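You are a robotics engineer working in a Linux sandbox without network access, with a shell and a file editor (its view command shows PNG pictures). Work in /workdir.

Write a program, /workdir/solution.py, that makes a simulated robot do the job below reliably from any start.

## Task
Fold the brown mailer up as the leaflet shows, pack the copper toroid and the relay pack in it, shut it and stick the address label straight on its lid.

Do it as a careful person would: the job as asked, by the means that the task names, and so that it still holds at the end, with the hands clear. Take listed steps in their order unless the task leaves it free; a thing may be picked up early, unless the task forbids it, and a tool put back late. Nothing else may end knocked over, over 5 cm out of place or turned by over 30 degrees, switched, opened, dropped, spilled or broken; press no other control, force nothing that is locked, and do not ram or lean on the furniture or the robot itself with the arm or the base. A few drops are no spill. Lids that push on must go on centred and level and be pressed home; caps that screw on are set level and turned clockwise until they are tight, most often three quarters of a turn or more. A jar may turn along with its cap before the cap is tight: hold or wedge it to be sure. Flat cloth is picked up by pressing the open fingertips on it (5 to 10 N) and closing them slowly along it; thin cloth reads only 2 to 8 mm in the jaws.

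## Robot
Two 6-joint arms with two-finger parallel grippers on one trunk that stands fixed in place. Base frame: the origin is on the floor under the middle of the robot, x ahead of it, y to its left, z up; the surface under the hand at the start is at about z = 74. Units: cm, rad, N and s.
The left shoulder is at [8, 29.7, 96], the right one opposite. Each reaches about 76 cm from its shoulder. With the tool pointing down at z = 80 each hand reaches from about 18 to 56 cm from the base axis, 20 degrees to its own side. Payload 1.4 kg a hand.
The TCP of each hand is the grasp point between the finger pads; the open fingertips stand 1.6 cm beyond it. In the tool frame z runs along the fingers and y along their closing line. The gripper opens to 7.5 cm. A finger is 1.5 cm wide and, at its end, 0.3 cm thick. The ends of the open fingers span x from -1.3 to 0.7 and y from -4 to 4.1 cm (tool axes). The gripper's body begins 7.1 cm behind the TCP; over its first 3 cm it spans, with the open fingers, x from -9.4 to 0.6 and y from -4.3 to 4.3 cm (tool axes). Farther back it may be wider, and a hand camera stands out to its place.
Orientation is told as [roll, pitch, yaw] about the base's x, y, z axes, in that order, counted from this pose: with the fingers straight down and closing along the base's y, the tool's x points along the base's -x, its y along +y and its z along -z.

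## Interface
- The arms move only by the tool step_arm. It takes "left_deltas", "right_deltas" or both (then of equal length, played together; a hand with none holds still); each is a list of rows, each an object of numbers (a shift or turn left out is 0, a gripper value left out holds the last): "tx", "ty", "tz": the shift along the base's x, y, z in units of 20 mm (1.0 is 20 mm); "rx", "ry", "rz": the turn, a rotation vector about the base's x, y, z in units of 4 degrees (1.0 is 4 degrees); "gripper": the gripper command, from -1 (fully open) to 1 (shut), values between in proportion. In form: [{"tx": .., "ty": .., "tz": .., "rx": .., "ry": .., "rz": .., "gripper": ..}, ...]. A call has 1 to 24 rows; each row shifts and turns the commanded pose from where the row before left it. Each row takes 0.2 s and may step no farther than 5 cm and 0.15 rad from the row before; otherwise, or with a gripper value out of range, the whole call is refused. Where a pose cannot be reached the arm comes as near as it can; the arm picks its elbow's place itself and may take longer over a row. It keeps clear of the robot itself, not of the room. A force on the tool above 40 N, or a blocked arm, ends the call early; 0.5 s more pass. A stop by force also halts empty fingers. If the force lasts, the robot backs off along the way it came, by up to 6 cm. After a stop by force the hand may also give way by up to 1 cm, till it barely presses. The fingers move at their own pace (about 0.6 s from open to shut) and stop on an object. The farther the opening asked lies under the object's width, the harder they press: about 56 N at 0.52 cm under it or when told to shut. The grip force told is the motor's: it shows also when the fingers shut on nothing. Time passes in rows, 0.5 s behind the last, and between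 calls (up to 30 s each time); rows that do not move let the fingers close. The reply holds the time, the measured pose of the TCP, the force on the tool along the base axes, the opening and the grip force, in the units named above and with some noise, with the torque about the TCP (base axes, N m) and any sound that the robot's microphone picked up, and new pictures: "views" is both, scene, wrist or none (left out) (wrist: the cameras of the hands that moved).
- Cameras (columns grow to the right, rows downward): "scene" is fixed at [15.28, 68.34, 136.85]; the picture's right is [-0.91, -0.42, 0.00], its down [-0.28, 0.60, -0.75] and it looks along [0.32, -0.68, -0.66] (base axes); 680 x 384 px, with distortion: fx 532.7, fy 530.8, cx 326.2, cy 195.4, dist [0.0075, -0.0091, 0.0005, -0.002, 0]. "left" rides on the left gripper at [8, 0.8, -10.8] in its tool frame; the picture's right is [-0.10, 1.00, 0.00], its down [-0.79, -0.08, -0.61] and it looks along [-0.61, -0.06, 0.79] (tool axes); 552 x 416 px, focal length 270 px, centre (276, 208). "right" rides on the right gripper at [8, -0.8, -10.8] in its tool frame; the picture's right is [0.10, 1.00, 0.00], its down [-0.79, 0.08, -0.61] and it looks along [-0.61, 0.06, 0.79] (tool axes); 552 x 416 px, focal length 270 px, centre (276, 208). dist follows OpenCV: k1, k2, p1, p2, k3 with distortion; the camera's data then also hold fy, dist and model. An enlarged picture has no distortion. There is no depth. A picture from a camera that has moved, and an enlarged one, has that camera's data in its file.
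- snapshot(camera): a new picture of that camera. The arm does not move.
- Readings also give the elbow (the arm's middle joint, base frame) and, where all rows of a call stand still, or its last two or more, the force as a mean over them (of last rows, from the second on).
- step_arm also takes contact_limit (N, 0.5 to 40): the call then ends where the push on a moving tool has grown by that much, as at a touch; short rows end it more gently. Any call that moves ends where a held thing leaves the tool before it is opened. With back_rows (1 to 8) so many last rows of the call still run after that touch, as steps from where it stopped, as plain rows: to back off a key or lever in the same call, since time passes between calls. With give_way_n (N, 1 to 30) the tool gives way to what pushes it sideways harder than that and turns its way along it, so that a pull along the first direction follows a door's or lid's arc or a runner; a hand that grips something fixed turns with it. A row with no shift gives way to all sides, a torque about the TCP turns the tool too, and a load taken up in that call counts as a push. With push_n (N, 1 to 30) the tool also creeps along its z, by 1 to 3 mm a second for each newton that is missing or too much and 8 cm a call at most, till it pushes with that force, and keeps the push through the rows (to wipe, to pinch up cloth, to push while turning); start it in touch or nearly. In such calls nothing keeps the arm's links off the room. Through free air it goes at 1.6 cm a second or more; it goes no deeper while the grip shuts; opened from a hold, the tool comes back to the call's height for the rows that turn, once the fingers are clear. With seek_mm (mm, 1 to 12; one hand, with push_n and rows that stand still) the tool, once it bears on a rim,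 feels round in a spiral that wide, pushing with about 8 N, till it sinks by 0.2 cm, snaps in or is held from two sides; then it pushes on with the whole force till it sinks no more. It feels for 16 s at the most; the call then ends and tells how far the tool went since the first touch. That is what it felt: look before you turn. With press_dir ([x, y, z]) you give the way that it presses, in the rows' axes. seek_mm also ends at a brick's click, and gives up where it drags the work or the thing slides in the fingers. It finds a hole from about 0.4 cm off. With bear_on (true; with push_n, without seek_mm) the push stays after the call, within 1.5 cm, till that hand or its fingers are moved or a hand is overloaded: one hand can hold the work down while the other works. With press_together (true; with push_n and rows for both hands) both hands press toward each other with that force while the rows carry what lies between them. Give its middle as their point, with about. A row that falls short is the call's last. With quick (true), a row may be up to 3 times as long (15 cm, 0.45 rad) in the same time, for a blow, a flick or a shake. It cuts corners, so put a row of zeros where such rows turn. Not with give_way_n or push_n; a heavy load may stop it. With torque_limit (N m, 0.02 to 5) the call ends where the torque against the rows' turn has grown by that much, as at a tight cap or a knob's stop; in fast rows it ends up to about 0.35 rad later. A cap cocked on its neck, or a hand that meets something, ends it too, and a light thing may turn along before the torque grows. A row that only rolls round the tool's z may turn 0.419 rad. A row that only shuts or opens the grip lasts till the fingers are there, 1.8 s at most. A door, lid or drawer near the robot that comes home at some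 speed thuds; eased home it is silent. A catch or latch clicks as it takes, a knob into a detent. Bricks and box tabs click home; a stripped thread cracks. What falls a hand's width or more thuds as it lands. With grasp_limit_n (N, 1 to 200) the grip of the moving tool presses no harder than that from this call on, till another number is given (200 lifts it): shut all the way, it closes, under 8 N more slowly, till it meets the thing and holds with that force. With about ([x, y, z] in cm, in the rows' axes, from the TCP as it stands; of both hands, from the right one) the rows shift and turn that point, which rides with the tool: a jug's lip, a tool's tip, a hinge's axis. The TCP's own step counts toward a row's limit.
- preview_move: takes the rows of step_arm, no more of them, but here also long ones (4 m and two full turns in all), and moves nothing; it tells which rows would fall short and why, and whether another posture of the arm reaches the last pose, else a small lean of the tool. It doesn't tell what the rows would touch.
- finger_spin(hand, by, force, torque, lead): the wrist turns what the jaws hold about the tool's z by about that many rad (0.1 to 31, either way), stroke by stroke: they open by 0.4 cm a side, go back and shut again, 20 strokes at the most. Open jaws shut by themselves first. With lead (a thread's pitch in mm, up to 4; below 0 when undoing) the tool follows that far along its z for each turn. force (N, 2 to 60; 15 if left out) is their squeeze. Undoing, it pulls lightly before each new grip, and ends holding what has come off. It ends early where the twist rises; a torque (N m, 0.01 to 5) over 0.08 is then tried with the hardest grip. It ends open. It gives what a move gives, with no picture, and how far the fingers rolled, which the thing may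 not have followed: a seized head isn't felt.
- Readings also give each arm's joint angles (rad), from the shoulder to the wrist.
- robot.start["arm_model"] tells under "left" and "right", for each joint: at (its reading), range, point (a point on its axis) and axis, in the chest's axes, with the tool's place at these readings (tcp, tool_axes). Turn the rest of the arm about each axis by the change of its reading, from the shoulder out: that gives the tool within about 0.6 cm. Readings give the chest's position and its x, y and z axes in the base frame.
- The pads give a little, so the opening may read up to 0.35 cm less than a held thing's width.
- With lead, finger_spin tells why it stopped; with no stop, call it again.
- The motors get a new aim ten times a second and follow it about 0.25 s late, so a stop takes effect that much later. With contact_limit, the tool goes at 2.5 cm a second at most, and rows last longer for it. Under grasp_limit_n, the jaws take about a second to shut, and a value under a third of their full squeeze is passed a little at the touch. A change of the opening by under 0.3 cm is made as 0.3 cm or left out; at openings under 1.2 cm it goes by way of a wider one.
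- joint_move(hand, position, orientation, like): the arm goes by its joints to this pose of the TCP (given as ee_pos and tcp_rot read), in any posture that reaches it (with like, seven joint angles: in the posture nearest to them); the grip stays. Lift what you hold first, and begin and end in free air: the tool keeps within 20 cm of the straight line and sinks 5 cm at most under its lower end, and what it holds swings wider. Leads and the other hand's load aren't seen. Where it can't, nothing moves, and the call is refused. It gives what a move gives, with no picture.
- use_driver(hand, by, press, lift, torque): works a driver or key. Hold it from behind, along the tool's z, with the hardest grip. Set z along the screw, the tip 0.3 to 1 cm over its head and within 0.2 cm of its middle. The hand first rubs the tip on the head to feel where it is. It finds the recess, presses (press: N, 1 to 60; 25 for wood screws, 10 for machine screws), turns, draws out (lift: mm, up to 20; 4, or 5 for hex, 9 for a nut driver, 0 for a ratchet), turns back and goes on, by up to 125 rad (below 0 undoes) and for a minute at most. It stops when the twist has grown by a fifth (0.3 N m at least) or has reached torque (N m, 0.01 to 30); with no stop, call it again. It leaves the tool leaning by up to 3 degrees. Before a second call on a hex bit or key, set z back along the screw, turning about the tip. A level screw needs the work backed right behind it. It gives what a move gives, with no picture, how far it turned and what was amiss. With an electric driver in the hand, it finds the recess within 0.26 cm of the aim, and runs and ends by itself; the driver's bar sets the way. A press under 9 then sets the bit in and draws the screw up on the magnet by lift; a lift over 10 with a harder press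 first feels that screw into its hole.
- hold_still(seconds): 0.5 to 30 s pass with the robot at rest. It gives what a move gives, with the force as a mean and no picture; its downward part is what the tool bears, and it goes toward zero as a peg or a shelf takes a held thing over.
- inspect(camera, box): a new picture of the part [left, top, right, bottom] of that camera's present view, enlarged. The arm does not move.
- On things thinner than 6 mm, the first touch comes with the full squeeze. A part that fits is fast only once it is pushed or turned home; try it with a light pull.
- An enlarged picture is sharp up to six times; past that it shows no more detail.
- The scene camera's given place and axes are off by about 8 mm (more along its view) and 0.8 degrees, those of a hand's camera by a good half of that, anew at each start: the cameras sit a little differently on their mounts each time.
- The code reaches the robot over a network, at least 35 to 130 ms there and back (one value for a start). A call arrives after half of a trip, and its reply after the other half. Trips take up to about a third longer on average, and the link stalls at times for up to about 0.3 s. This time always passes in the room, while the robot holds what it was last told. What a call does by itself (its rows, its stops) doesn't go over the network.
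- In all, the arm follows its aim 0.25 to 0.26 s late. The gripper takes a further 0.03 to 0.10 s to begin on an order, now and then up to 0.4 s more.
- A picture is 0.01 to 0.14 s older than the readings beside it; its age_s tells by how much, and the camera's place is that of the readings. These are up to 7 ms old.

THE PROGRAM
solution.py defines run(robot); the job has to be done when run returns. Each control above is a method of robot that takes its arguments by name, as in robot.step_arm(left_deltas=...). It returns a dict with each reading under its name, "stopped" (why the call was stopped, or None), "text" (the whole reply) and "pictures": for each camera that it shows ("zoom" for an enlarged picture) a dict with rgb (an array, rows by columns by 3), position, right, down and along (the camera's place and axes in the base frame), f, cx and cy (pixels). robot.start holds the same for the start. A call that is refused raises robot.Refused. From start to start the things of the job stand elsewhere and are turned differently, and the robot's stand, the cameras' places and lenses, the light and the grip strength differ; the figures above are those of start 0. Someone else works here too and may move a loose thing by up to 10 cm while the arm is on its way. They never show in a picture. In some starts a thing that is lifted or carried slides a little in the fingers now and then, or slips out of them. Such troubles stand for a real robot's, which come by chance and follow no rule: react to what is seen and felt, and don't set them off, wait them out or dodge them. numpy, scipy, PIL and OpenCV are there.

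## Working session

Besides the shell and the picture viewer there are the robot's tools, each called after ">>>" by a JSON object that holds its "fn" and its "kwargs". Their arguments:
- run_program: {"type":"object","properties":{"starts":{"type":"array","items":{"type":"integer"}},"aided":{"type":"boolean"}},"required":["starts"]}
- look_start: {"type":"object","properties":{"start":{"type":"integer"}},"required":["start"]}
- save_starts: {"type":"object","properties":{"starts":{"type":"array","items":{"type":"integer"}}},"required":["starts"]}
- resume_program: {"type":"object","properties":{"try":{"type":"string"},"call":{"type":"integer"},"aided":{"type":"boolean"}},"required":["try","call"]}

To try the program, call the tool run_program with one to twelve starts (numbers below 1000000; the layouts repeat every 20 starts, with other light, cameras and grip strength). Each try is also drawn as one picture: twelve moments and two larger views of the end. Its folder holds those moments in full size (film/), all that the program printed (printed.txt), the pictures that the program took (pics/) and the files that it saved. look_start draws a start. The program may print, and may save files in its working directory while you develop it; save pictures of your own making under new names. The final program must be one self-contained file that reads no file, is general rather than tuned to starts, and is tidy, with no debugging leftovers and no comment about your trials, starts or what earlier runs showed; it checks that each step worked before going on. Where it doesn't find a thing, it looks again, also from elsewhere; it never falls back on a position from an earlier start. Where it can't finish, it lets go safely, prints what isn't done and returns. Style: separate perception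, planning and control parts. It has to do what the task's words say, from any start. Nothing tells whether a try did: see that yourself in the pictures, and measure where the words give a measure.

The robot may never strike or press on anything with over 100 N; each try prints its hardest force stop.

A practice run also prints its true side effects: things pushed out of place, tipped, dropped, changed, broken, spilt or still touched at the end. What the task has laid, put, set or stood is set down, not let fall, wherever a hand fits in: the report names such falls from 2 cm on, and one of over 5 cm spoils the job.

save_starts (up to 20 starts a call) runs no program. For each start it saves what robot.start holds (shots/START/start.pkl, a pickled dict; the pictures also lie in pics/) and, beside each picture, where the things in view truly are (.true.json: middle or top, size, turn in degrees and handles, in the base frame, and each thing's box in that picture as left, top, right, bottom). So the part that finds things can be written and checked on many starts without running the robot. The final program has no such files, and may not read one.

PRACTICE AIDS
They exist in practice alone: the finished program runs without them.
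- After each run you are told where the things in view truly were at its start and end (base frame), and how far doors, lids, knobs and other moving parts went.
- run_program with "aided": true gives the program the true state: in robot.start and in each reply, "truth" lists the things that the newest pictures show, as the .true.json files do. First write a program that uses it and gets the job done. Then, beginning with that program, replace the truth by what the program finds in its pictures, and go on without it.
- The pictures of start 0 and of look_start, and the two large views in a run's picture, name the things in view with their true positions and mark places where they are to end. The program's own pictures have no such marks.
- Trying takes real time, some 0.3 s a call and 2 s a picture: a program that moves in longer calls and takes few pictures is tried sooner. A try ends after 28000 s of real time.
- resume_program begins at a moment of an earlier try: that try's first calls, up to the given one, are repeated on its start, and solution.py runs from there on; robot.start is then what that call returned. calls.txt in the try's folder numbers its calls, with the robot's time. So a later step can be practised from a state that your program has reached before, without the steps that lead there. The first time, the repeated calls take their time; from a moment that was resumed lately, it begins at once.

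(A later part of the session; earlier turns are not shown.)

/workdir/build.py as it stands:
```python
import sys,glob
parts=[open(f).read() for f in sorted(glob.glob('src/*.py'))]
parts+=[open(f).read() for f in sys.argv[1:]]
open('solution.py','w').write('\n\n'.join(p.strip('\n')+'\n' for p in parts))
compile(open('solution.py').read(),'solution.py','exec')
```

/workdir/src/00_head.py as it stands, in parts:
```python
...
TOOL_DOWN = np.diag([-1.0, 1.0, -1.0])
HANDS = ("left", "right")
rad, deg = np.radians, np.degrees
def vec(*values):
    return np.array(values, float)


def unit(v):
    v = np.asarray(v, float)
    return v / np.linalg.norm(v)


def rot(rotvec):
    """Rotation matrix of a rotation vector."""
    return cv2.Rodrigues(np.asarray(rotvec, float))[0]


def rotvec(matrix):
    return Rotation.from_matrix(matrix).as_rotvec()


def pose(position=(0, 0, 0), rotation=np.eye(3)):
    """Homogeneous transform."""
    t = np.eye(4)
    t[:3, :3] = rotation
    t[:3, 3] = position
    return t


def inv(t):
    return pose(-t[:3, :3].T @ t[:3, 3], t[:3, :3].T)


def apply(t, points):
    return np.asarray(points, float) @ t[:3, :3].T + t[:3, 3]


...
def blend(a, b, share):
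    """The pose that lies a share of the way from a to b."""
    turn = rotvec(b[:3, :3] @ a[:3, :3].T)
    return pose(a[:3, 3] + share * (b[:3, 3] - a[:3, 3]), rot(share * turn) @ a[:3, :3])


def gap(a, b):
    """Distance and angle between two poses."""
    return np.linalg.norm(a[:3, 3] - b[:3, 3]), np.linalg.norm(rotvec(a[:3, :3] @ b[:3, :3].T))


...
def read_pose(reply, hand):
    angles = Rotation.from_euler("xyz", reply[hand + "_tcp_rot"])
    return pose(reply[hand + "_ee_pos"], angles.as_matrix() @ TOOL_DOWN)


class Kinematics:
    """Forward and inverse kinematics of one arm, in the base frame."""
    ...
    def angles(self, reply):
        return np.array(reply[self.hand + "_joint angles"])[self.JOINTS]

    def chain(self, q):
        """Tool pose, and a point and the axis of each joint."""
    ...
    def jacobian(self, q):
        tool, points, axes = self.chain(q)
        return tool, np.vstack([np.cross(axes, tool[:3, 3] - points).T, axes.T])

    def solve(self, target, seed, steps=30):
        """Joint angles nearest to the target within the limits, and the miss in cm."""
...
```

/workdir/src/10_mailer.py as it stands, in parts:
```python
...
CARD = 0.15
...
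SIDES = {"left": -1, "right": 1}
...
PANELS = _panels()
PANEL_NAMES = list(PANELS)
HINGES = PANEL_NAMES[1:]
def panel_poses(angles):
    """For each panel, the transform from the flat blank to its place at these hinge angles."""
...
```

View /workdir/v/a.jpg

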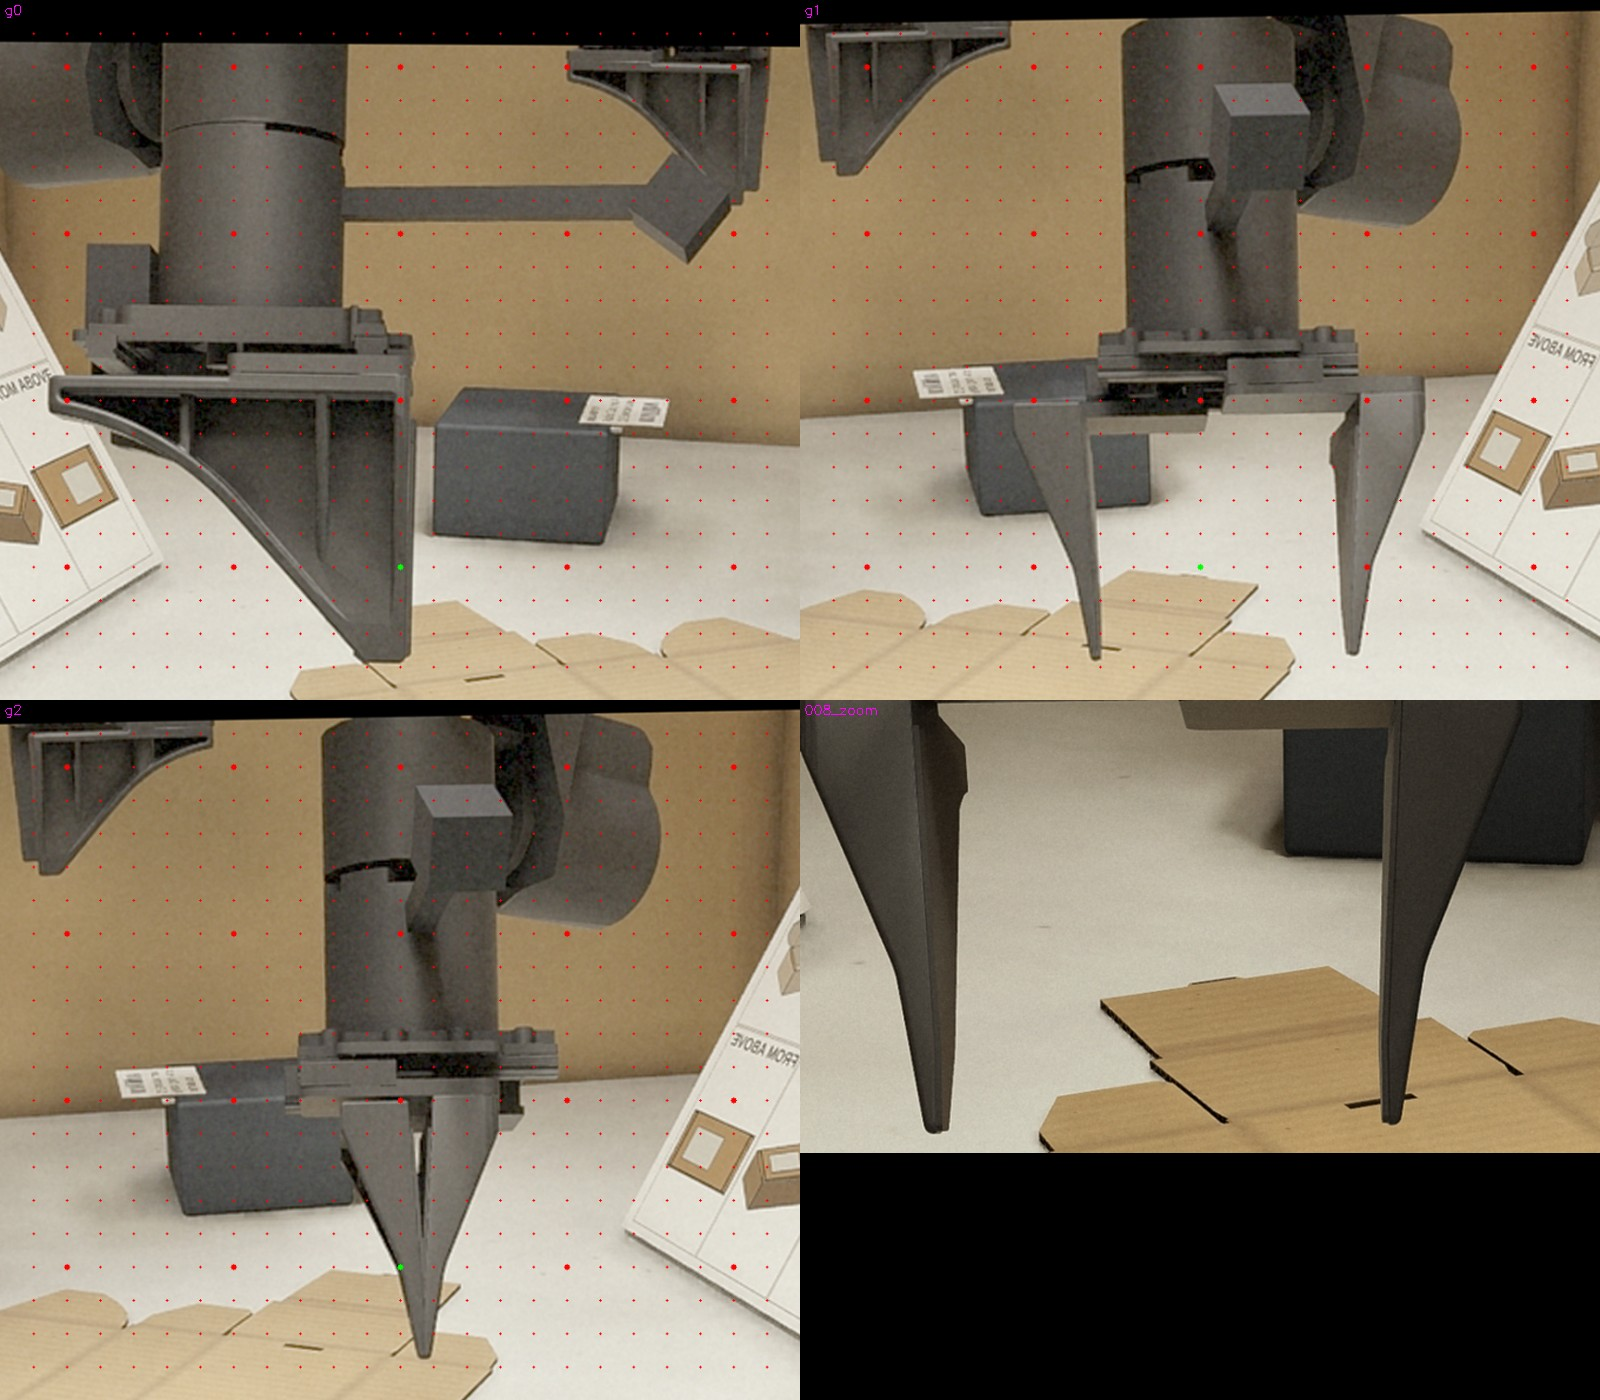

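```bash
cd /workdir
cat > kp.py <<'E'
import pickle,sys
for f in ['src/00_head.py']: exec(open(f).read())
np.set_printoptions(precision=2,suppress=True,linewidth=200)
start,data=pickle.load(open('runs/005_start17/cal.pkl','rb'))
def grav(K,q):
    T,p,a=K.chain(q); ms=[(1.4,(p[1]+p[2])/2,1),(1.0,(p[2]+p[3])/2,2),(.45,p[4],3),(.4,p[5],4),(.7,apply(T,[-4.4,0,-10]),5)]
    return np.array([sum(np.cross(c-p[j],-Z*m*.0981)@a[j] for m,c,l in ms if l>=j) for j in range(6)])
for hand in HANDS:
    K=Kinematics(start,hand); E=[];Tq=[];G=[];Q=[]
    for h,T,r in data:
        if h!=hand: continue
        q=K.solve(read_pose(r,h),K.angles(r))[0]; e=K.solve(T,q)[0]-q; J=K.jacobian(q)[1]
        tau=J[:3].T@r[h+'_wrist_force']/100+J[3:].T@r[h+'_moment']; E.append(e);Tq.append(tau);G.append(grav(K,q));Q.append(q)
    E,Tq,G=map(np.array,(E,Tq,G))
    for j in range(6):
        A=np.c_[E[:,j],np.ones(len(E))]; c=np.linalg.lstsq(A,Tq[:,j],rcond=None)[0]; print(hand,j,c,np.std(Tq[:,j]-A@c).round(2))
    for j in (0,1,2,3):
        o=np.argsort(G[:,j] if j else E[:,j]); print(j,' '.join('%.1f:%.1f'%(G[i,j],deg(E[i,j])) for i in o))
print([k for k in start if 'model' in k], data[0][2]['text'][-600:])
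E
python3 kp.py
```

```text
left 0 [-20.33  -0.18] 0.39
left 1 [28.68  0.42] 0.58
left 2 [-103.62    0.8 ] 1.66
left 3 [116.19   0.25] 1.5
left 4 [-1.19  0.04] 0.14
left 5 [-8.35 -0.04] 0.18
0 0.0:-0.7 0.0:-0.6 0.0:-0.6 0.0:-0.5 0.0:-0.5 0.0:-0.4 0.0:-0.3 0.0:-0.3 0.0:-0.1 0.0:-0.1 0.0:-0.0 0.0:-0.0 0.0:0.0 0.0:0.0 0.0:0.0 0.0:0.1 0.0:0.2 0.0:0.2 0.0:0.3 0.0:0.3 0.0:0.4 0.0:0.5
1 3.7:-1.3 4.7:-1.5 6.2:-1.1 6.3:-1.3 6.6:-1.2 7.2:1.0 7.8:1.1 8.1:-1.5 8.8:-1.7 8.9:1.4 9.4:1.4 9.7:1.2 10.0:-1.9 10.1:-1.2 10.2:0.8 10.4:0.4 10.4:-1.8 10.6:-2.4 10.8:1.4 10.8:1.6 11.4:0.6 11.7:0.8
2 4.7:0.4 4.7:1.3 4.7:0.9 4.7:-0.3 4.7:-0.3 4.7:-0.9 4.8:-1.3 4.9:0.5 4.9:1.5 4.9:2.2 5.1:0.5 5.1:0.6 5.2:-0.8 5.3:-0.8 5.3:1.1 5.3:1.3 5.3:1.2 5.4:-1.2 5.4:-0.9 5.5:-0.9 5.6:1.5 5.7:1.3
3 -0.2:0.2 -0.2:0.2 -0.1:0.5 -0.0:0.1 -0.0:-0.1 -0.0:0.4 0.0:-0.0 0.1:-0.1 0.2:-0.6 0.2:-0.5 0.2:0.5 0.3:0.6 0.3:-0.0 0.4:0.7 0.5:0.4 0.5:-1.0 0.5:0.2 0.5:-0.9 0.8:0.9 0.8:-0.5 1.0:-0.9 1.0:-1.0
right 0 [-52.16   0.09] 0.67
right 1 [36.13  0.3 ] 0.44
right 2 [-116.16   -0.34] 0.87
right 3 [97.84  0.32] 1.26
right 4 [-2.69  0.07] 0.2
right 5 [-9.03  0.05] 0.22
0 0.0:-0.3 0.0:-0.3 0.0:-0.2 0.0:-0.2 0.0:-0.2 0.0:-0.2 0.0:-0.1 0.0:-0.0 0.0:0.2 0.0:0.2 0.0:0.3 0.0:0.5 0.0:0.5 0.0:0.5 0.0:0.5 0.0:0.5 0.0:0.5 0.0:0.6 0.0:0.7 0.0:0.7 0.0:0.7 0.0:0.8
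1 6.6:-1.0 7.5:-1.4 7.7:-0.9 8.1:1.3 8.3:-1.3 8.4:1.4 8.6:0.4 8.7:-1.6 9.0:0.9 9.0:-1.7 9.3:1.3 9.6:0.3 9.9:-1.9 10.1:-1.9 10.3:1.3 10.6:1.5 10.9:2.0 10.9:1.2 11.1:1.0 11.1:1.5 11.6:2.1 12.2:2.0
2 4.9:0.6 5.0:-1.9 5.0:0.9 5.0:1.2 5.0:-2.5 5.0:-1.5 5.1:-1.2 5.1:-1.9 5.1:-2.1 5.2:0.9 5.2:0.7 5.2:-1.4 5.2:0.5 5.2:1.2 5.2:0.4 5.3:1.2 5.3:-2.2 5.3:-1.3 5.4:-1.1 5.4:-1.6 5.4:-2.0 5.6:0.7
3 -0.1:0.4 -0.0:1.2 0.0:1.6 0.2:0.5 0.2:1.0 0.4:-0.6 0.4:0.8 0.4:0.9 0.4:0.3 0.5:0.5 0.5:1.4 0.5:-0.2 0.5:-1.1 0.6:-1.1 0.6:0.2 0.6:-1.2 0.6:1.3 0.6:-1.2 0.6:1.3 0.7:-0.9 0.8:-0.6 0.8:-0.5
['arm_model'] _joint angles: [-0.393, 0.126, 0.0, 1.688, 1.318, 1.573, -0.38]
left_elbow: [10.91, 32.0, 122.21]
right_ee_pos: [37.84, -0.17, 87.86]
right_tcp_rot: [0.049, 0.288, -0.442]
right_wrist_force: [-12.2, -7.2, -1.7]
right_mean force: [-9.74, -6.06, -1.53]
right_moment: [0.0, -0.11, 0.09]
right_grip_width: 7.5
right_finger_force: 0.0
right_joint angles: [0.569, 0.901, 0.0, 1.009, 1.346, 1.302, 1.002]
right_elbow: [25.1, -17.78, 112.41]
right joints allow a turn about the tool's z of: [1.047, -3.142]
chest position: [-0.01, -0.01, 95.99]
chest axes: [[1.0, 0.0, 0.0], [0.0, 1.0, 0.0], [0.0, 0.0, 1.0]]
```

```bash
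cd /workdir; cat > calmodel.py <<'E'
import pickle,sys
for f in ['src/00_head.py','src/10_mailer.py']: exec(open(f).read())
np.set_printoptions(precision=2,suppress=True,linewidth=220)
start,out=pickle.load(open(sys.argv[1],'rb'))
for hand in HANDS:
    K=Kinematics(start,hand); D=[o for o in out if o[0]==hand]
    def grav(q):
        T,p,a=K.chain(q); ms=[(1.4,(p[1]+p[2])/2,1),(1.0,(p[2]+p[3])/2,2),(.45,p[4],3),(.4,p[5],4),(.7,apply(T,[-4.4,0,-10]),5)]
        return np.array([sum(np.cross(c-p[j],-Z*m*.0981)@a[j] for m,c,l in ms if l>=j) for j in range(6)])
    qm=np.mean([o[4] for o in D],0)
    def blocks(o):
        q=o[4]; T,J=K.jacobian(q); J=J/57.3; e=K.solve(o[1],q)[0]-q; R=T[:3,:3]; g=grav(q); _,p,a=K.chain(q)
        tool=np.zeros((6,6)); tool[:3,:3]=R; tool[3:,3:]=R/57.3
        def rotcol(pt,ax): return np.r_[np.cross(ax,T[:3,3]-pt),ax]/57.3
        w=np.c_[np.r_[np.eye(3),np.zeros((3,3))]*.3,np.array([rotcol(p[0],x) for x in np.eye(3)]).T]
        L=np.array([np.r_[unit(p[2]-p[1]),0,0,0],np.r_[unit(p[3]-p[2]),0,0,0],np.r_[a[1],0,0,0]]).T*.2
        tw=np.array([rotcol(p[1],np.cross(a[0],a[1])),rotcol(p[1],unit(p[2]-p[1])),rotcol(p[2],unit(p[3]-p[2])),rotcol(p[3],np.cross(a[3],a[4])),rotcol(p[4],np.cross(a[4],a[5]))]).T*.5
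        return dict(o=J*1.5,t=tool*[.4,.4,.4,1.5,1.5,1.5],g=J*g*[0,.1,.1,1,1,1],b=J*np.tanh(e*100)*.15,w=w*.5,k=J*(q-qm)*.7,q=J*(q-qm)**2*.7,L=L,x=tw)
    Bs=[blocks(o) for o in D]; Wt=np.array([1,1,1,14,14,14])/.07
    y=[np.r_[o[3][:3,3]-o[2][:3,3],rotvec(o[3][:3,:3]@o[2][:3,:3].T)]*Wt for o in D]
    for mode in ['ot','otg','otgb','otgbw','otgbk','otgbkq','otgbL','otgbx','otgbwk','otgbwLx','otgbwkqLx']:
        A=[np.hstack([b[m] for m in mode])*Wt[:,None] for b in Bs]; r=[]
        for i in list(range(len(D)))+[-1]:
            a=np.vstack([x for j,x in enumerate(A) if j!=i]); yy=np.hstack([x for j,x in enumerate(y) if j!=i])
            x=np.linalg.solve(a.T@a+np.eye(a.shape[1]),a.T@yy)
            if i>=0: r.append((y[i]-A[i]@x)/Wt*[1,1,1,57,57,57])
        print(hand,mode.ljust(10),np.sqrt(np.mean(np.square(r),0)))
    i=0
    for m in mode: n=Bs[0][m].shape[1]; print('  ',m,x[i:i+n],end=''); i+=n
    print()
E
python3 calmodel.py runs/005_start17/cal_fit.pkl
```

```text
left ot         [0.12 0.15 0.18 0.33 0.36 0.2 ]
left otg        [0.11 0.13 0.18 0.36 0.28 0.2 ]
left otgb       [0.1  0.12 0.18 0.33 0.26 0.21]
left otgbw      [0.08 0.07 0.09 0.24 0.19 0.17]
left otgbk      [0.1  0.12 0.18 0.35 0.24 0.22]
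left otgbkq     [0.09 0.12 0.19 0.36 0.24 0.22]
left otgbL      [0.09 0.14 0.18 0.35 0.21 0.21]
left otgbx      [0.09 0.11 0.19 0.31 0.25 0.17]
left otgbwk     [0.08 0.07 0.09 0.24 0.2  0.19]
left otgbwLx    [0.08 0.07 0.09 0.25 0.2  0.15]
left otgbwkqLx  [0.08 0.07 0.09 0.24 0.21 0.18]
   o [ 0.    0.35 -0.06  0.67 -0.52 -0.19]   t [-0.7  -0.22 -0.19  0.42  0.03  0.25]   g [0.   0.24 0.47 0.59 0.27 0.  ]   b [-1.48 -0.84 -0.39 -0.51 -0.7  -0.58]   w [ 3.1   2.16 -0.89  1.03 -2.21 -0.  ]   k [-0.66  0.03  0.05 -0.16 -0.35 -0.1 ]   q [ 0.52  0.07 -0.26 -0.35  0.13 -0.12]   L [-0.54  0.34  0.12]   x [-0.55  0.33 -0.3   0.35  0.71]
right ot         [0.1  0.13 0.12 0.31 0.26 0.17]
right otg        [0.09 0.1  0.13 0.22 0.2  0.18]
right otgb       [0.07 0.09 0.12 0.21 0.19 0.11]
right otgbw      [0.06 0.07 0.07 0.2  0.14 0.12]
right otgbk      [0.07 0.09 0.11 0.23 0.17 0.13]
right otgbkq     [0.06 0.09 0.12 0.23 0.16 0.14]
right otgbL      [0.06 0.09 0.11 0.21 0.19 0.11]
right otgbx      [0.06 0.08 0.12 0.21 0.18 0.11]
right otgbwk     [0.06 0.07 0.07 0.2  0.13 0.12]
right otgbwLx    [0.06 0.07 0.07 0.19 0.13 0.13]
right otgbwkqLx  [0.06 0.07 0.07 0.18 0.13 0.14]
   o [ 0.13 -0.   -0.16  0.39  1.21  1.2 ]   t [ 0.38  0.87 -0.22 -0.12  0.24  0.95]   g [ 0.    0.48 -0.04  0.52  0.25  0.  ]   b [-1.51 -0.57  0.06 -0.05 -0.35 -0.97]   w [ 0.38 -0.45  0.04 -0.8  -1.34  0.04]   k [-0.3   0.38  0.38 -0.04 -0.26 -0.08]   q [-0.14  0.   -0.25 -0.97 -0.17 -0.06]   L [-0.31  0.25  0.51]   x [0.38 0.03 0.25 0.51 0.18]
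```

```bash
cd /workdir; cat > src/20_belief.py <<'E'
# ---------------------------------------------------------------- perception: cameras and estimation

TABLE_Z = 74.0
TIP = 1.6  # the fingertips stand this far beyond the TCP


class Picture:
    """An undistorted picture with its pinhole model and the pose that the robot reads for it."""

    def __init__(self, data, source):
        self.source = source
        self.f, self.centre = data["f"], vec(data["cx"] - 0.5, data["cy"] - 0.5)
        self.rgb = np.ascontiguousarray(data["rgb"])
        if np.any(data.get("dist", 0)):
            matrix = lambda fy: np.array([[self.f, 0, self.centre[0]], [0, fy, self.centre[1]], [0, 0, 1]])
            self.rgb = cv2.undistort(self.rgb, matrix(data["fy"]), np.array(data["dist"]), None, matrix(self.f))
        axes = np.array([data["right"], data["down"], data["along"]]).T
        self.read = pose(data["position"], Rotation.from_matrix(axes).as_matrix())
        self.pose = self.read
        self.size = vec(*self.rgb.shape[1::-1])
        self.smooth = cv2.GaussianBlur(self.rgb.astype(np.float32), (0, 0), 0.7) + 4
        self.warmth = 1 - self.smooth[..., 2] / self.smooth[..., 0]

    def project(self, points):
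        local = apply(inv(self.pose), points)
        return local[..., :2] / np.maximum(local[..., 2:], 1e-3) * self.f + self.centre

    def rays(self, pixels):
        flat = (np.asarray(pixels, float) - self.centre) / self.f
        return np.concatenate([flat, np.ones_like(flat[..., :1])], -1) @ self.pose[:3, :3].T

    def on_level(self, pixels, height):
        """Where the rays of these pixels meet a level plane."""
        rays = self.rays(pixels)
        return self.pose[:3, 3] + rays * (height - self.pose[2, 3]) / rays[..., 2:]

    def gradients(self, points, normals):
        """How the pixel of each point moves along its normal as the point moves in the room."""
        local = apply(inv(self.pose), points)
        along = -np.sum(normals * local[:, :2], 1) / local[:, 2]
        return (np.c_[normals, along] * self.f / local[:, 2:]) @ self.pose[:3, :3].T


def sample(image, pixels, border=0.0):
    pixels = pixels.astype(np.float32)
    return cv2.remap(image, pixels[..., 0], pixels[..., 1], cv2.INTER_LINEAR, borderValue=[border] * 3)


def twisted(t, twist):
    """A pose shifted, and turned about its own origin, along the base's axes."""
    return pose(t[:3, 3] + twist[:3], rot(twist[3:]) @ t[:3, :3])


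def gravity_torques(tool, points, axes):
    """Rough torque (N m) that the links' weight puts on each joint."""
    centres = [points[0], (points[1] + points[2]) / 2, (points[2] + points[3]) / 2, points[4], points[5],
               apply(tool, [-4.4, 0, -10])]
    weights = vec(0, 1.4, 1.0, 0.45, 0.4, 0.7) * 0.0981
    return vec(*[np.cross(weights[j:] @ (np.array(centres[j:]) - points[j]), -Z) @ axes[j] for j in range(6)])


def error_basis(kinematics, q, drive):
    """Twists of the true tool against the read one, a column for each unknown of unit variance:
    joint offsets, the tool's seat, sag, play (drive: each joint's last direction) and the arm's footing."""
    tool, points, axes = kinematics.chain(q)
    joints = np.vstack([np.cross(axes, tool[:3, 3] - points).T, axes.T]) * rad(1)
    seat = np.kron(np.diag([0.4, rad(1.5)]), tool[:3, :3])
    sag = joints * gravity_torques(tool, points, axes) * vec(0, 0.1, 0.1, 1, 1, 0)
    shift = np.eye(6, 3) * 0.3
    lean = np.vstack([np.cross(np.eye(3), tool[:3, 3] - points[0]).T, np.eye(3)]) * rad(0.6)
    return np.hstack([joints * 1.5, seat, sag[:, 1:5], joints * drive * 0.15, shift, lean])


class Belief:
    """Gaussian estimate of both arms' errors, the scene camera's error and the mailer's state."""

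    SIZES = {"left": 28, "right": 28, "left jitter": 6, "right jitter": 6, "scene": 6, "box": 6,
             "hinges": len(HINGES)}
    JITTER = np.r_[[0.06] * 3, [rad(0.17)] * 3]

    def __init__(self):
        ends = np.cumsum(list(self.SIZES.values()))
        self.part = {name: np.arange(end - size, end) for (name, size), end in zip(self.SIZES.items(), ends)}
        self.mean = np.zeros(ends[-1])
        self.cov = np.eye(ends[-1])
        self.reset("scene", 0, np.r_[[0.9] * 3, [rad(0.8)] * 3])
        for hand in HANDS:
            self.hand_moved(hand)

    def reset(self, part, mean, sigma):
        index = self.part[part] if isinstance(part, str) else np.atleast_1d(part)
        self.mean[index] = mean
        self.cov[index, :] = self.cov[:, index] = 0
        self.cov[index, index] = np.square(sigma)

    def loosen(self, part, sigma):
        index = self.part[part] if isinstance(part, str) else np.atleast_1d(part)
        self.cov[index, index] += np.square(sigma)

    def hand_moved(self, hand):
        self.reset(hand + " jitter", 0, self.JITTER)

    def hinge(self, name):
        return self.part["hinges"][HINGES.index(name)]

    def set_flat(self, position, yaw, sigma):
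        self.reset("box", np.r_[position[:2], TABLE_Z, 0, 0, yaw], [sigma, sigma, 0.02, 1e-3, 1e-3, sigma / 15])
        self.reset("hinges", 0, 2e-3)

    def expect(self, name, angle, sigma):
        self.reset(self.hinge(name), rad(angle), rad(sigma))

    @property
    def box(self):
        state = self.mean[self.part["box"]]
        return pose(state[:3], rot(np.r_[state[3:5], 0]) @ rot(Z * state[5]))

    @property
    def angles(self):
        return dict(zip(HINGES, self.mean[self.part["hinges"]]))

    def arm_error(self, hand, basis):
        return basis @ self.mean[self.part[hand]] + self.mean[self.part[hand + " jitter"]]

    def place_camera(self, picture):
        """Sets the picture's true pose; returns its twist's Jacobian and the point that it turns about."""
        jacobian = np.zeros((6, len(self.mean)))
        if picture.source == "scene":
            picture.pose = twisted(picture.read, self.mean[self.part["scene"]])
            jacobian[:, self.part["scene"]] = np.eye(6)
            return jacobian, picture.pose[:3, 3]
        tool = twisted(picture.tool, self.arm_error(picture.source, picture.basis))
        picture.pose = tool @ picture.mount
        jacobian[:, self.part[picture.source]] = picture.basis
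        jacobian[:, self.part[picture.source + " jitter"]] = np.eye(6)
        return jacobian, tool[:3, 3]

    def copy(self):
        other = Belief()
        other.mean, other.cov = self.mean.copy(), self.cov.copy()
        return other


def inside_polygon(polygon, points):
    a, b = polygon[:, :2], np.roll(polygon[:, :2], -1, 0)
    x, y = points[:, :1], points[:, 1:2]
    crossing = (b[:, 0] - a[:, 0]) * (y - a[:, 1]) / (b[:, 1] - a[:, 1] + 1e-12) + a[:, 0]
    return np.sum(((a[:, 1] > y) != (b[:, 1] > y)) & (x < crossing), 1) % 2 == 1


class Outline:
    """Points along the edges of the mailer's panels."""

    def __init__(self, spacing=0.4):
        points, outward, panel = [], [], []
        for index, (_, _, _, corners) in enumerate(PANELS.values()):
            for a, b in zip(corners, np.roll(corners, -1, 0)):
                count = max(1, int(np.linalg.norm(b - a) / spacing))
                points += [a + (b - a) * (i + 0.5) / count for i in range(count)]
                outward += [np.cross(unit(b - a), Z)] * count
                panel += [index] * count
        self.points, self.outward, self.panel = np.array(points), np.array(outward), np.array(panel)
        self.carries = np.zeros((len(PANELS), len(HINGES)))
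        for index, name in enumerate(PANEL_NAMES):
            while name != "base":
                self.carries[index, HINGES.index(name)] = 1
                name = PANELS[name][0]

    @staticmethod
    def first_hit(poses, eye, targets):
        """Share of the way from the eye to each target at which a panel is met first (inf for none)."""
        nearest = np.full(len(targets), np.inf)
        for t, (_, _, _, corners) in zip(poses, PANELS.values()):
            back = inv(t)
            start, way = apply(back, eye), (targets - eye) @ back[:3, :3].T
            share = (CARD / 2 - start[2]) / np.where(np.abs(way[:, 2]) < 1e-9, 1e-9, way[:, 2])
            hit = (share > 0) & inside_polygon(corners, start + share[:, None] * way)
            nearest = np.where(hit, np.minimum(nearest, share), nearest)
        return nearest

    def placed(self, belief):
        box = belief.box
        poses = np.array([box @ t for t in panel_poses(belief.angles).values()]) if False else None
        local = panel_poses(belief.angles)
        poses = np.array([box @ local[name] for name in PANEL_NAMES])
        own = poses[self.panel]
        points = np.einsum("nij,nj->ni", own[:, :3, :3], self.points) + own[:, :3, 3]
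        return poses, points, np.einsum("nij,nj->ni", own[:, :3, :3], self.outward), own[:, :3, 2]

    def jacobian(self, belief, poses, chosen, points, gradients):
        """Rows for residuals with these gradients, over the mailer's part of the state."""
        rows = np.zeros((len(points), len(belief.mean)))
        rows[:, belief.part["box"]] = np.c_[gradients, np.cross(points - poses[0, :3, 3], gradients)]
        for j, name in enumerate(HINGES):
            _, pivot, axis, _ = PANELS[name]
            t = poses[j + 1]
            lever = np.cross(points - apply(t, pivot), gradients) @ (t[:3, :3] @ axis)
            rows[:, belief.hinge(name)] = lever * self.carries[self.panel[chosen], j]
        return rows


OUTLINE = Outline()


def silhouette_matches(picture, poses, points, outward, faces, reach):
    """Pairs the mailer's silhouette with steps from card to a paler ground in the picture."""
    eye = picture.pose[:3, 3]
    pixels = picture.project(points)
    tangents = picture.project(points + 0.05 * np.cross(faces, outward)) - pixels
    normals = tangents[:, ::-1] * [1, -1] / (np.linalg.norm(tangents, axis=1, keepdims=True) + 1e-9)
    normals *= np.sign(np.sum(normals * (picture.project(points + 0.05 * outward) - pixels), 1))[:, None]
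    chosen = np.flatnonzero(np.all((pixels > 3) & (pixels < picture.size - 4), 1))
    scale = picture.f / np.linalg.norm(points - eye, axis=1)
    for beyond in (0.1, 0.5):
        probes = eye + picture.rays(pixels[chosen] + normals[chosen] * beyond * scale[chosen, None])
        chosen = chosen[np.isinf(Outline.first_hit(poses, eye, probes))]
    if len(chosen) < 3:
        return chosen[:0], np.zeros((0, 2)), np.zeros((0, 2))
    pixels, normals = pixels[chosen], normals[chosen]
    steps = np.arange(-reach - 2, reach + 2.1, 0.5)
    lines = pixels[:, None] + normals[:, None] * steps[None, :, None]
    warmth = sample(picture.warmth, lines, np.nan)
    dark = sample(cv2.dilate((picture.smooth.max(2) < 75).astype(np.float32), np.ones((5, 5))), lines, 1.0) > 0
    drop = np.nan_to_num(warmth[:, :-4] - warmth[:, 4:]) * ~(dark[:, :-4] | dark[:, 4:]) * (warmth[:, 4:] < 0.3)
    steps, rows = steps[2:-2], np.arange(len(chosen))
    best = np.clip(np.argmax(drop * np.exp(-0.5 * (steps / reach) ** 2), 1), 2, len(steps) - 3)
    near = np.maximum(np.stack([drop[rows, best + k] for k in range(-2, 3)], 1), 0)
    offsets = steps[best] + 0.5 * (near @ np.arange(-2, 3)) / (near.sum(1) + 1e-9)
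    good = (drop[rows, best] > 0.07) & ~dark[:, dark.shape[1] // 2]
    return chosen[good], normals[good], (pixels + normals * offsets[:, None])[good]


def fit_mailer(belief, pictures, reaches=(30, 20, 12, 8, 5, 3, 3)):
    """Updates the belief from these pictures; returns the number of edge points that agree."""
    prior, precision = belief.mean.copy(), np.linalg.inv(belief.cov)
    for reach in reaches:
        poses, points, outward, faces = OUTLINE.placed(belief)
        rows, misses = [], []
        for picture in pictures:
            camera, pivot = belief.place_camera(picture)
            chosen, normals, targets = silhouette_matches(picture, poses, points, outward, faces, reach)
            gradients = picture.gradients(points[chosen], normals)
            rows.append(OUTLINE.jacobian(belief, poses, chosen, points[chosen], gradients)
                        - np.c_[gradients, np.cross(points[chosen] - pivot, gradients)] @ camera)
            misses.append(np.sum((targets - picture.project(points[chosen])) * normals, 1))
        rows, misses = np.vstack(rows), np.concatenate(misses)
        step, sigma = np.zeros_like(prior), max(reach / 4, 0.8)
        for width in (reach / 2, reach / 4, reach / 5, reach / 5):
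            weights = 1 / (1 + ((misses - rows @ step) / width) ** 2) / sigma ** 2
            information = precision + rows.T @ (rows * weights[:, None])
            step = np.linalg.solve(information, rows.T @ (weights * misses) + precision @ (prior - belief.mean))
        belief.mean = belief.mean + step
    belief.cov = np.linalg.inv(information)
    for picture in pictures:
        belief.place_camera(picture)
    return int(np.sum(np.abs(misses - rows @ step) < 1))


def find_fingertips(picture, mount):
    """The camera's mount, shifted so that the open fingertips lie where the picture shows them."""
    corners = np.array([[0.55, s * 3.87, TIP - 0.02] for s in (-1, 1)])
    picture.pose = mount
    bright = picture.smooth.max(2)
    found = []
    for pixel in picture.project(corners):
        radius = 0.085 * picture.f
        left, top = np.maximum(pixel - radius, 0).astype(int)
        patch = bright[top:int(pixel[1] + radius), left:int(pixel[0] + radius)]
        level = (np.percentile(patch, 3) + np.percentile(patch, 60)) / 2
        _, labels = cv2.connectedComponents((patch < level).astype(np.uint8))
        counts = np.bincount(labels[-1])[1:]
        if not counts.any():
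            return None
        rows, columns = np.nonzero(labels == 1 + np.argmax(counts))
        end = rows < rows.min() + 0.005 * picture.f
        found.append(vec(left + columns[end].mean(), top + rows.min() - 0.5))

    def misses(shift):
        picture.pose = pose(shift) @ mount
        return np.r_[(picture.project(corners) - found).ravel(), shift]

    fit = least_squares(misses, np.zeros(3))
    return pose(fit.x) @ mount if np.linalg.norm(fit.x) < 1.5 and np.abs(fit.fun[:4]).max() < 0.015 * picture.f else None
E
sed -i '/if False else None/d' src/20_belief.py
cat > src/40_control.py <<'E'
# ---------------------------------------------------------------- control

OPEN = 7.5
JOINT_FRICTION = rad([0.55, 1.3, 1.25, 0.9, 0.95, 1.05])  # how far each joint trails its command
JOINT_STIFFNESS = vec(80, 80, 80, 10, 10, 10) * 100  # N cm / rad


class Arm:
    """One arm: turns true tool poses into commands, with its errors and friction allowed for."""

    def __init__(self, start, hand, belief):
        self.hand, self.belief = hand, belief
        self.kinematics = Kinematics(start, hand)
        self.drive = np.zeros(6)
        self.width = OPEN
        self.read(start)
        self.command = self.reading
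        self.aim = self.q
        self.nominal_mount = self.mount = inv(self.reading) @ Picture(start["pictures"][hand], hand).read

    def read(self, reply):
        self.reading = read_pose(reply, self.hand)
        self.q = self.kinematics.solve(self.reading, self.kinematics.angles(reply))[0]
        self.opening = reply[self.hand + "_grip_width"]

    def basis(self, q):
        return error_basis(self.kinematics, q, self.drive)

    def true_pose(self, q):
        return twisted(self.kinematics.chain(q)[0], self.belief.arm_error(self.hand, self.basis(q)))

    @property
    def tool(self):
        return self.true_pose(self.q)

    @property
    def goal(self):
        return self.true_pose(self.aim)

    def joints_for(self, target, seed):
        """Joint readings at which the tool is truly at the target, and the miss in cm."""
        q = seed
        for _ in range(2):
            error = self.belief.arm_error(self.hand, self.basis(q))
            q, miss = self.kinematics.solve(twisted(target, -error), q)
        return q, miss

    def row(self, q, force=None, lead=1.0):
        """The next command on the way to these joint angles, while pushing with a force."""
        self.drive = np.clip(self.drive + (q - self.aim) / rad(0.1), -1, 1)
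        self.aim = q
        q = q + lead * self.drive * JOINT_FRICTION
        if force is not None:
            tool, points, axes = self.kinematics.chain(self.aim)
            q = q + np.cross(axes, apply(tool, [0, 0, TIP]) - points) @ force / JOINT_STIFFNESS
        target = self.kinematics.chain(np.clip(q, *(self.kinematics.limits + [0.004, -0.004]).T))[0]
        distance, angle = gap(self.command, target)
        target = blend(self.command, target, min(1.0, 4.9 / max(distance, 1e-9), 0.148 / max(angle, 1e-9)))
        shift = (target[:3, 3] - self.command[:3, 3]) / 2
        turn = deg(rotvec(target[:3, :3] @ self.command[:3, :3].T)) / 4
        self.command = target
        row = dict(zip(("tx", "ty", "tz", "rx", "ry", "rz"), map(float, np.r_[shift, turn])))
        row["gripper"] = float(np.clip(1 - 2 * self.width / OPEN, -1, 1))
        return row


class Step:
    """One row's aim for one hand."""

    def __init__(self, target, width=None, force=None):
        self.target, self.width, self.force = target, width, force


class Rig:
    """The robot: both arms and the cameras."""

    def __init__(self, robot):
        self.robot, self.belief = robot, Belief()
        self.arms = {hand: Arm(robot.start, hand, self.belief) for hand in HANDS}
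        self.reply = robot.start

    def send(self, rows, **options):
        self.reply = self.robot.step_arm(**{hand + "_deltas": r for hand, r in rows.items()}, **options)
        for arm in self.arms.values():
            arm.read(self.reply)
        if self.reply["stopped"]:
            print("stopped:", self.reply["stopped"])
            for hand in rows:
                self.arms[hand].command, self.arms[hand].aim = self.arms[hand].reading, self.arms[hand].q
        return not self.reply["stopped"]

    def play(self, paths, **options):
        """Plays lists of steps, one for each hand, together."""
        count = max(map(len, paths.values()))
        for first in range(0, count, 24):
            rows = {hand: [] for hand in paths}
            for i in range(first, min(first + 24, count)):
                for hand, path in paths.items():
                    arm, step = self.arms[hand], path[min(i, len(path) - 1)]
                    q, miss = arm.joints_for(step.target, arm.aim)
                    if miss > 0.3:
                        print("out of reach", hand, round(miss, 1), q)
                    arm.width = arm.width if step.width is None else step.width
                    rows[hand].append(arm.row(q, step.force))
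            if not self.send(rows, **options):
                return False
        return True

    def line(self, start, end, speed=2.5, **step):
        distance, angle = gap(start, end)
        count = max(1, math.ceil(max(distance / speed, angle / min(0.1, speed * 0.06))))
        return [Step(blend(start, end, (i + 1) / count), **step) for i in range(count)]

    def go(self, speed=2.5, width=None, force=None, **targets):
        """Straight moves of one or both hands."""
        return self.play({hand: self.line(self.arms[hand].goal, target, speed, width=width, force=force)
                          for hand, target in targets.items()})

    def wrap_picture(self, data, source):
        picture = Picture(data, source)
        if source != "scene":
            arm = self.arms[source]
            picture.tool, picture.basis, picture.mount = arm.reading, arm.basis(arm.q), arm.mount
        self.belief.place_camera(picture)
        return picture

    def picture(self, source, box=None):
        if box is None:
            return self.wrap_picture(self.robot.snapshot(camera=source)["pictures"][source], source)
        reply = self.robot.inspect(camera=source, box=[int(v) for v in box])
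        return self.wrap_picture(reply["pictures"]["zoom"], source)
E
cat > exp/dev.py <<'E'
import pickle,time,os
np.set_printoptions(precision=2,suppress=True,linewidth=200)
def down(p,yaw=0,pitch=0,roll=0):
    return pose(p,rot(Z*rad(yaw))@rot(Y*rad(pitch))@rot(X*rad(roll))@TOOL_DOWN)
class Spy:
    """counts calls, keeps the newest truth"""
    def __init__(s,robot,n=0): s.r=robot; s.n=n; s.start=robot.start; s.Refused=robot.Refused; s.truth={}; s.eat(robot.start)
    def eat(s,r):
        s.fresh={t['name'].replace('brown mailer ',''):t for t in (r.get('truth') or [])}; s.truth.update(s.fresh)
    def __getattr__(s,name):
        def f(**k):
            s.n+=1; r=getattr(s.r,name)(**k); s.eat(r)
            for l in r['text'].split('\n'):
                if 'sound' in l or 'click' in l or 'thud' in l: print('   [%d] %s'%(s.n,l))
            return r
        return f
def state_of(rig):
    return dict(n=rig.robot.n,mean=rig.belief.mean,cov=rig.belief.cov,start=rig.first,arms={h:{k:v for k,v in a.__dict__.items() if k not in('belief','kinematics')} for h,a in rig.arms.items()},extra=getattr(rig,'extra',{}))
def checkpoint(rig,name):
    pickle.dump(state_of(rig),open(name+'.pkl','wb')); print('CHECKPOINT',name,'call',rig.robot.n)
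def make_rig(robot,path=None):
    if path is None:
        rig=Rig(Spy(robot)); rig.first={k:v for k,v in robot.start.items()}; return rig
    st=pickle.load(open('/workdir/runs/'+path+'.pkl','rb')); spy=Spy(robot,st['n']); spy.start=st['start']
    rig=Rig(spy); rig.first=st['start']; rig.belief.mean=st['mean']; rig.belief.cov=st['cov']; rig.extra=st['extra']
    for h,a in rig.arms.items(): a.__dict__.update(st['arms'][h])
    return rig
def overlay(rig,p,name):
    im=cv2.cvtColor(p.rgb,cv2.COLOR_RGB2BGR).copy(); poses=OUTLINE.placed(rig.belief)[0]
    for t,(_,_,_,c) in zip(poses,PANELS.values()):
        cv2.polylines(im,[(p.project(apply(t,c))*16).astype('i4')],True,(0,255,0),1,cv2.LINE_AA,4)
    cv2.imwrite(name+'.png',im)
def true_box(rig):
    m=rig.robot.truth['brown mailer']; return pose(m['centre'][:2]+[74],rot(Z*rad(m['yaw'])))
SHOT=[0]
def shot(rig,tag='',at=(0,3,3),r=17,hands=()):
    if 'sc' not in rig.__dict__: rig.sc=rig.wrap_picture(rig.first['pictures']['scene'],'scene')
    c=apply(rig.belief.box,at); u=rig.sc.project(c); w=r*rig.sc.f/np.linalg.norm(c-rig.sc.pose[:3,3]); S=rig.sc.size
    p=rig.picture('scene',[max(0,u[0]-w*1.4),max(0,u[1]-w*.8),min(S[0],u[0]+w*1.4),min(S[1],u[1]+w*.8)])
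    SHOT[0]+=1; cv2.imwrite('s%02d_%s.png'%(SHOT[0],tag),p.rgb[...,::-1]); fr=dict(rig.robot.fresh)
    for h in hands:
        q=rig.picture(h); cv2.imwrite('s%02d_%s_%s.png'%(SHOT[0],tag,h),q.rgb[...,::-1]); fr.update(rig.robot.fresh)
    m=fr.get('brown mailer',{}); ab=lambda n:''.join(w[0] for w in n.split()) if n not in('lid',) else n
    print(SHOT[0],tag,m.get('centre'),m.get('yaw'),m.get('tilt'),' '.join('%s=%d'%(ab(n),t['now']) for n,t in sorted(fr.items()) if 'now' in t and abs(t['now'])>.6))
    return p
def terr(rig,h):
    a=rig.arms[h]; return np.r_[a.tool[:3,3]-a.goal[:3,3],deg(rotvec(a.tool[:3,:3]@a.goal[:3,:3].T))]
def calibrate_dev(rig):
    m=rig.robot.truth['brown mailer']; c=np.array(m['centre']); rig.belief.set_flat(c,rad(m['yaw']),.1)
    rig.go(left=down([32,40,96]),right=down([32,-40,96]))
    for h,s in SIDES.items():
        arm=rig.arms[h]; rig.go(**{h:down([36,-s*30,92])})
        p=rig.picture(h,[166,135,386,235]); mt=find_fingertips(p,arm.nominal_mount); print(h,'mount shift',(mt@inv(arm.nominal_mount))[:3,3]); arm.mount=mt
        for d,yaw,pitch,roll in [([5,-10,14],0,0,0),([3,-4,10],50,-25,0),([0,0,10],-20,-25,20),([7,4,9],30,10,-25),([5,-6,8],80,0,0),([3,0,8],0,-20,0)]:
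            rig.go(**{h:down(c+[d[0],s*d[1],d[2]],s*yaw,pitch,s*roll)}); rig.belief.hand_moved(h)
            e=terr(rig,h); p=rig.picture(h); t0=arm.tool; n=fit_mailer(rig.belief,[p]); print(h,n,'track',e,'innov',arm.tool[:3,3]-t0[:3,3],deg(gap(arm.tool,t0)[1]).round(2))
        overlay(rig,p,'cal_'+h); rig.go(**{h:down([32,-s*35,94])})
    p=rig.picture('scene'); print('scene',fit_mailer(rig.belief,[p],(10,6,4,3,3))); overlay(rig,p,'cal_scene'); print(rig.belief.mean[rig.belief.part['box']])
E
cat > exp/e3.py <<'E'
def run(robot):
    rig=make_rig(robot); calibrate_dev(rig); checkpoint(rig,'cal')
    for h,s in SIDES.items():
        a=rig.arms[h]
        for w in (0,7.5):
            rig.go(width=w,**{h:down([44,-s*24,79])}); print(h,terr(rig,h))
            for f in (0,2,4,8):
                rig.go(speed=.6,force=-Z*f,**{h:down([44,-s*24,75.5])}); print(h,f,'tip z',apply(a.tool,[[.55,w/2,1.6],[-.55,w/2,1.6],[.55,-w/2,1.6],[-.55,-w/2,1.6]])[:,2]-74,terr(rig,h),rig.reply[h+'_wrist_force'])
        rig.go(**{h:down([32,-s*35,94])})
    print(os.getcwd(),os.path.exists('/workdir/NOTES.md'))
E
python3 build.py exp/dev.py exp/e3.py
```

```text
(no output)
```

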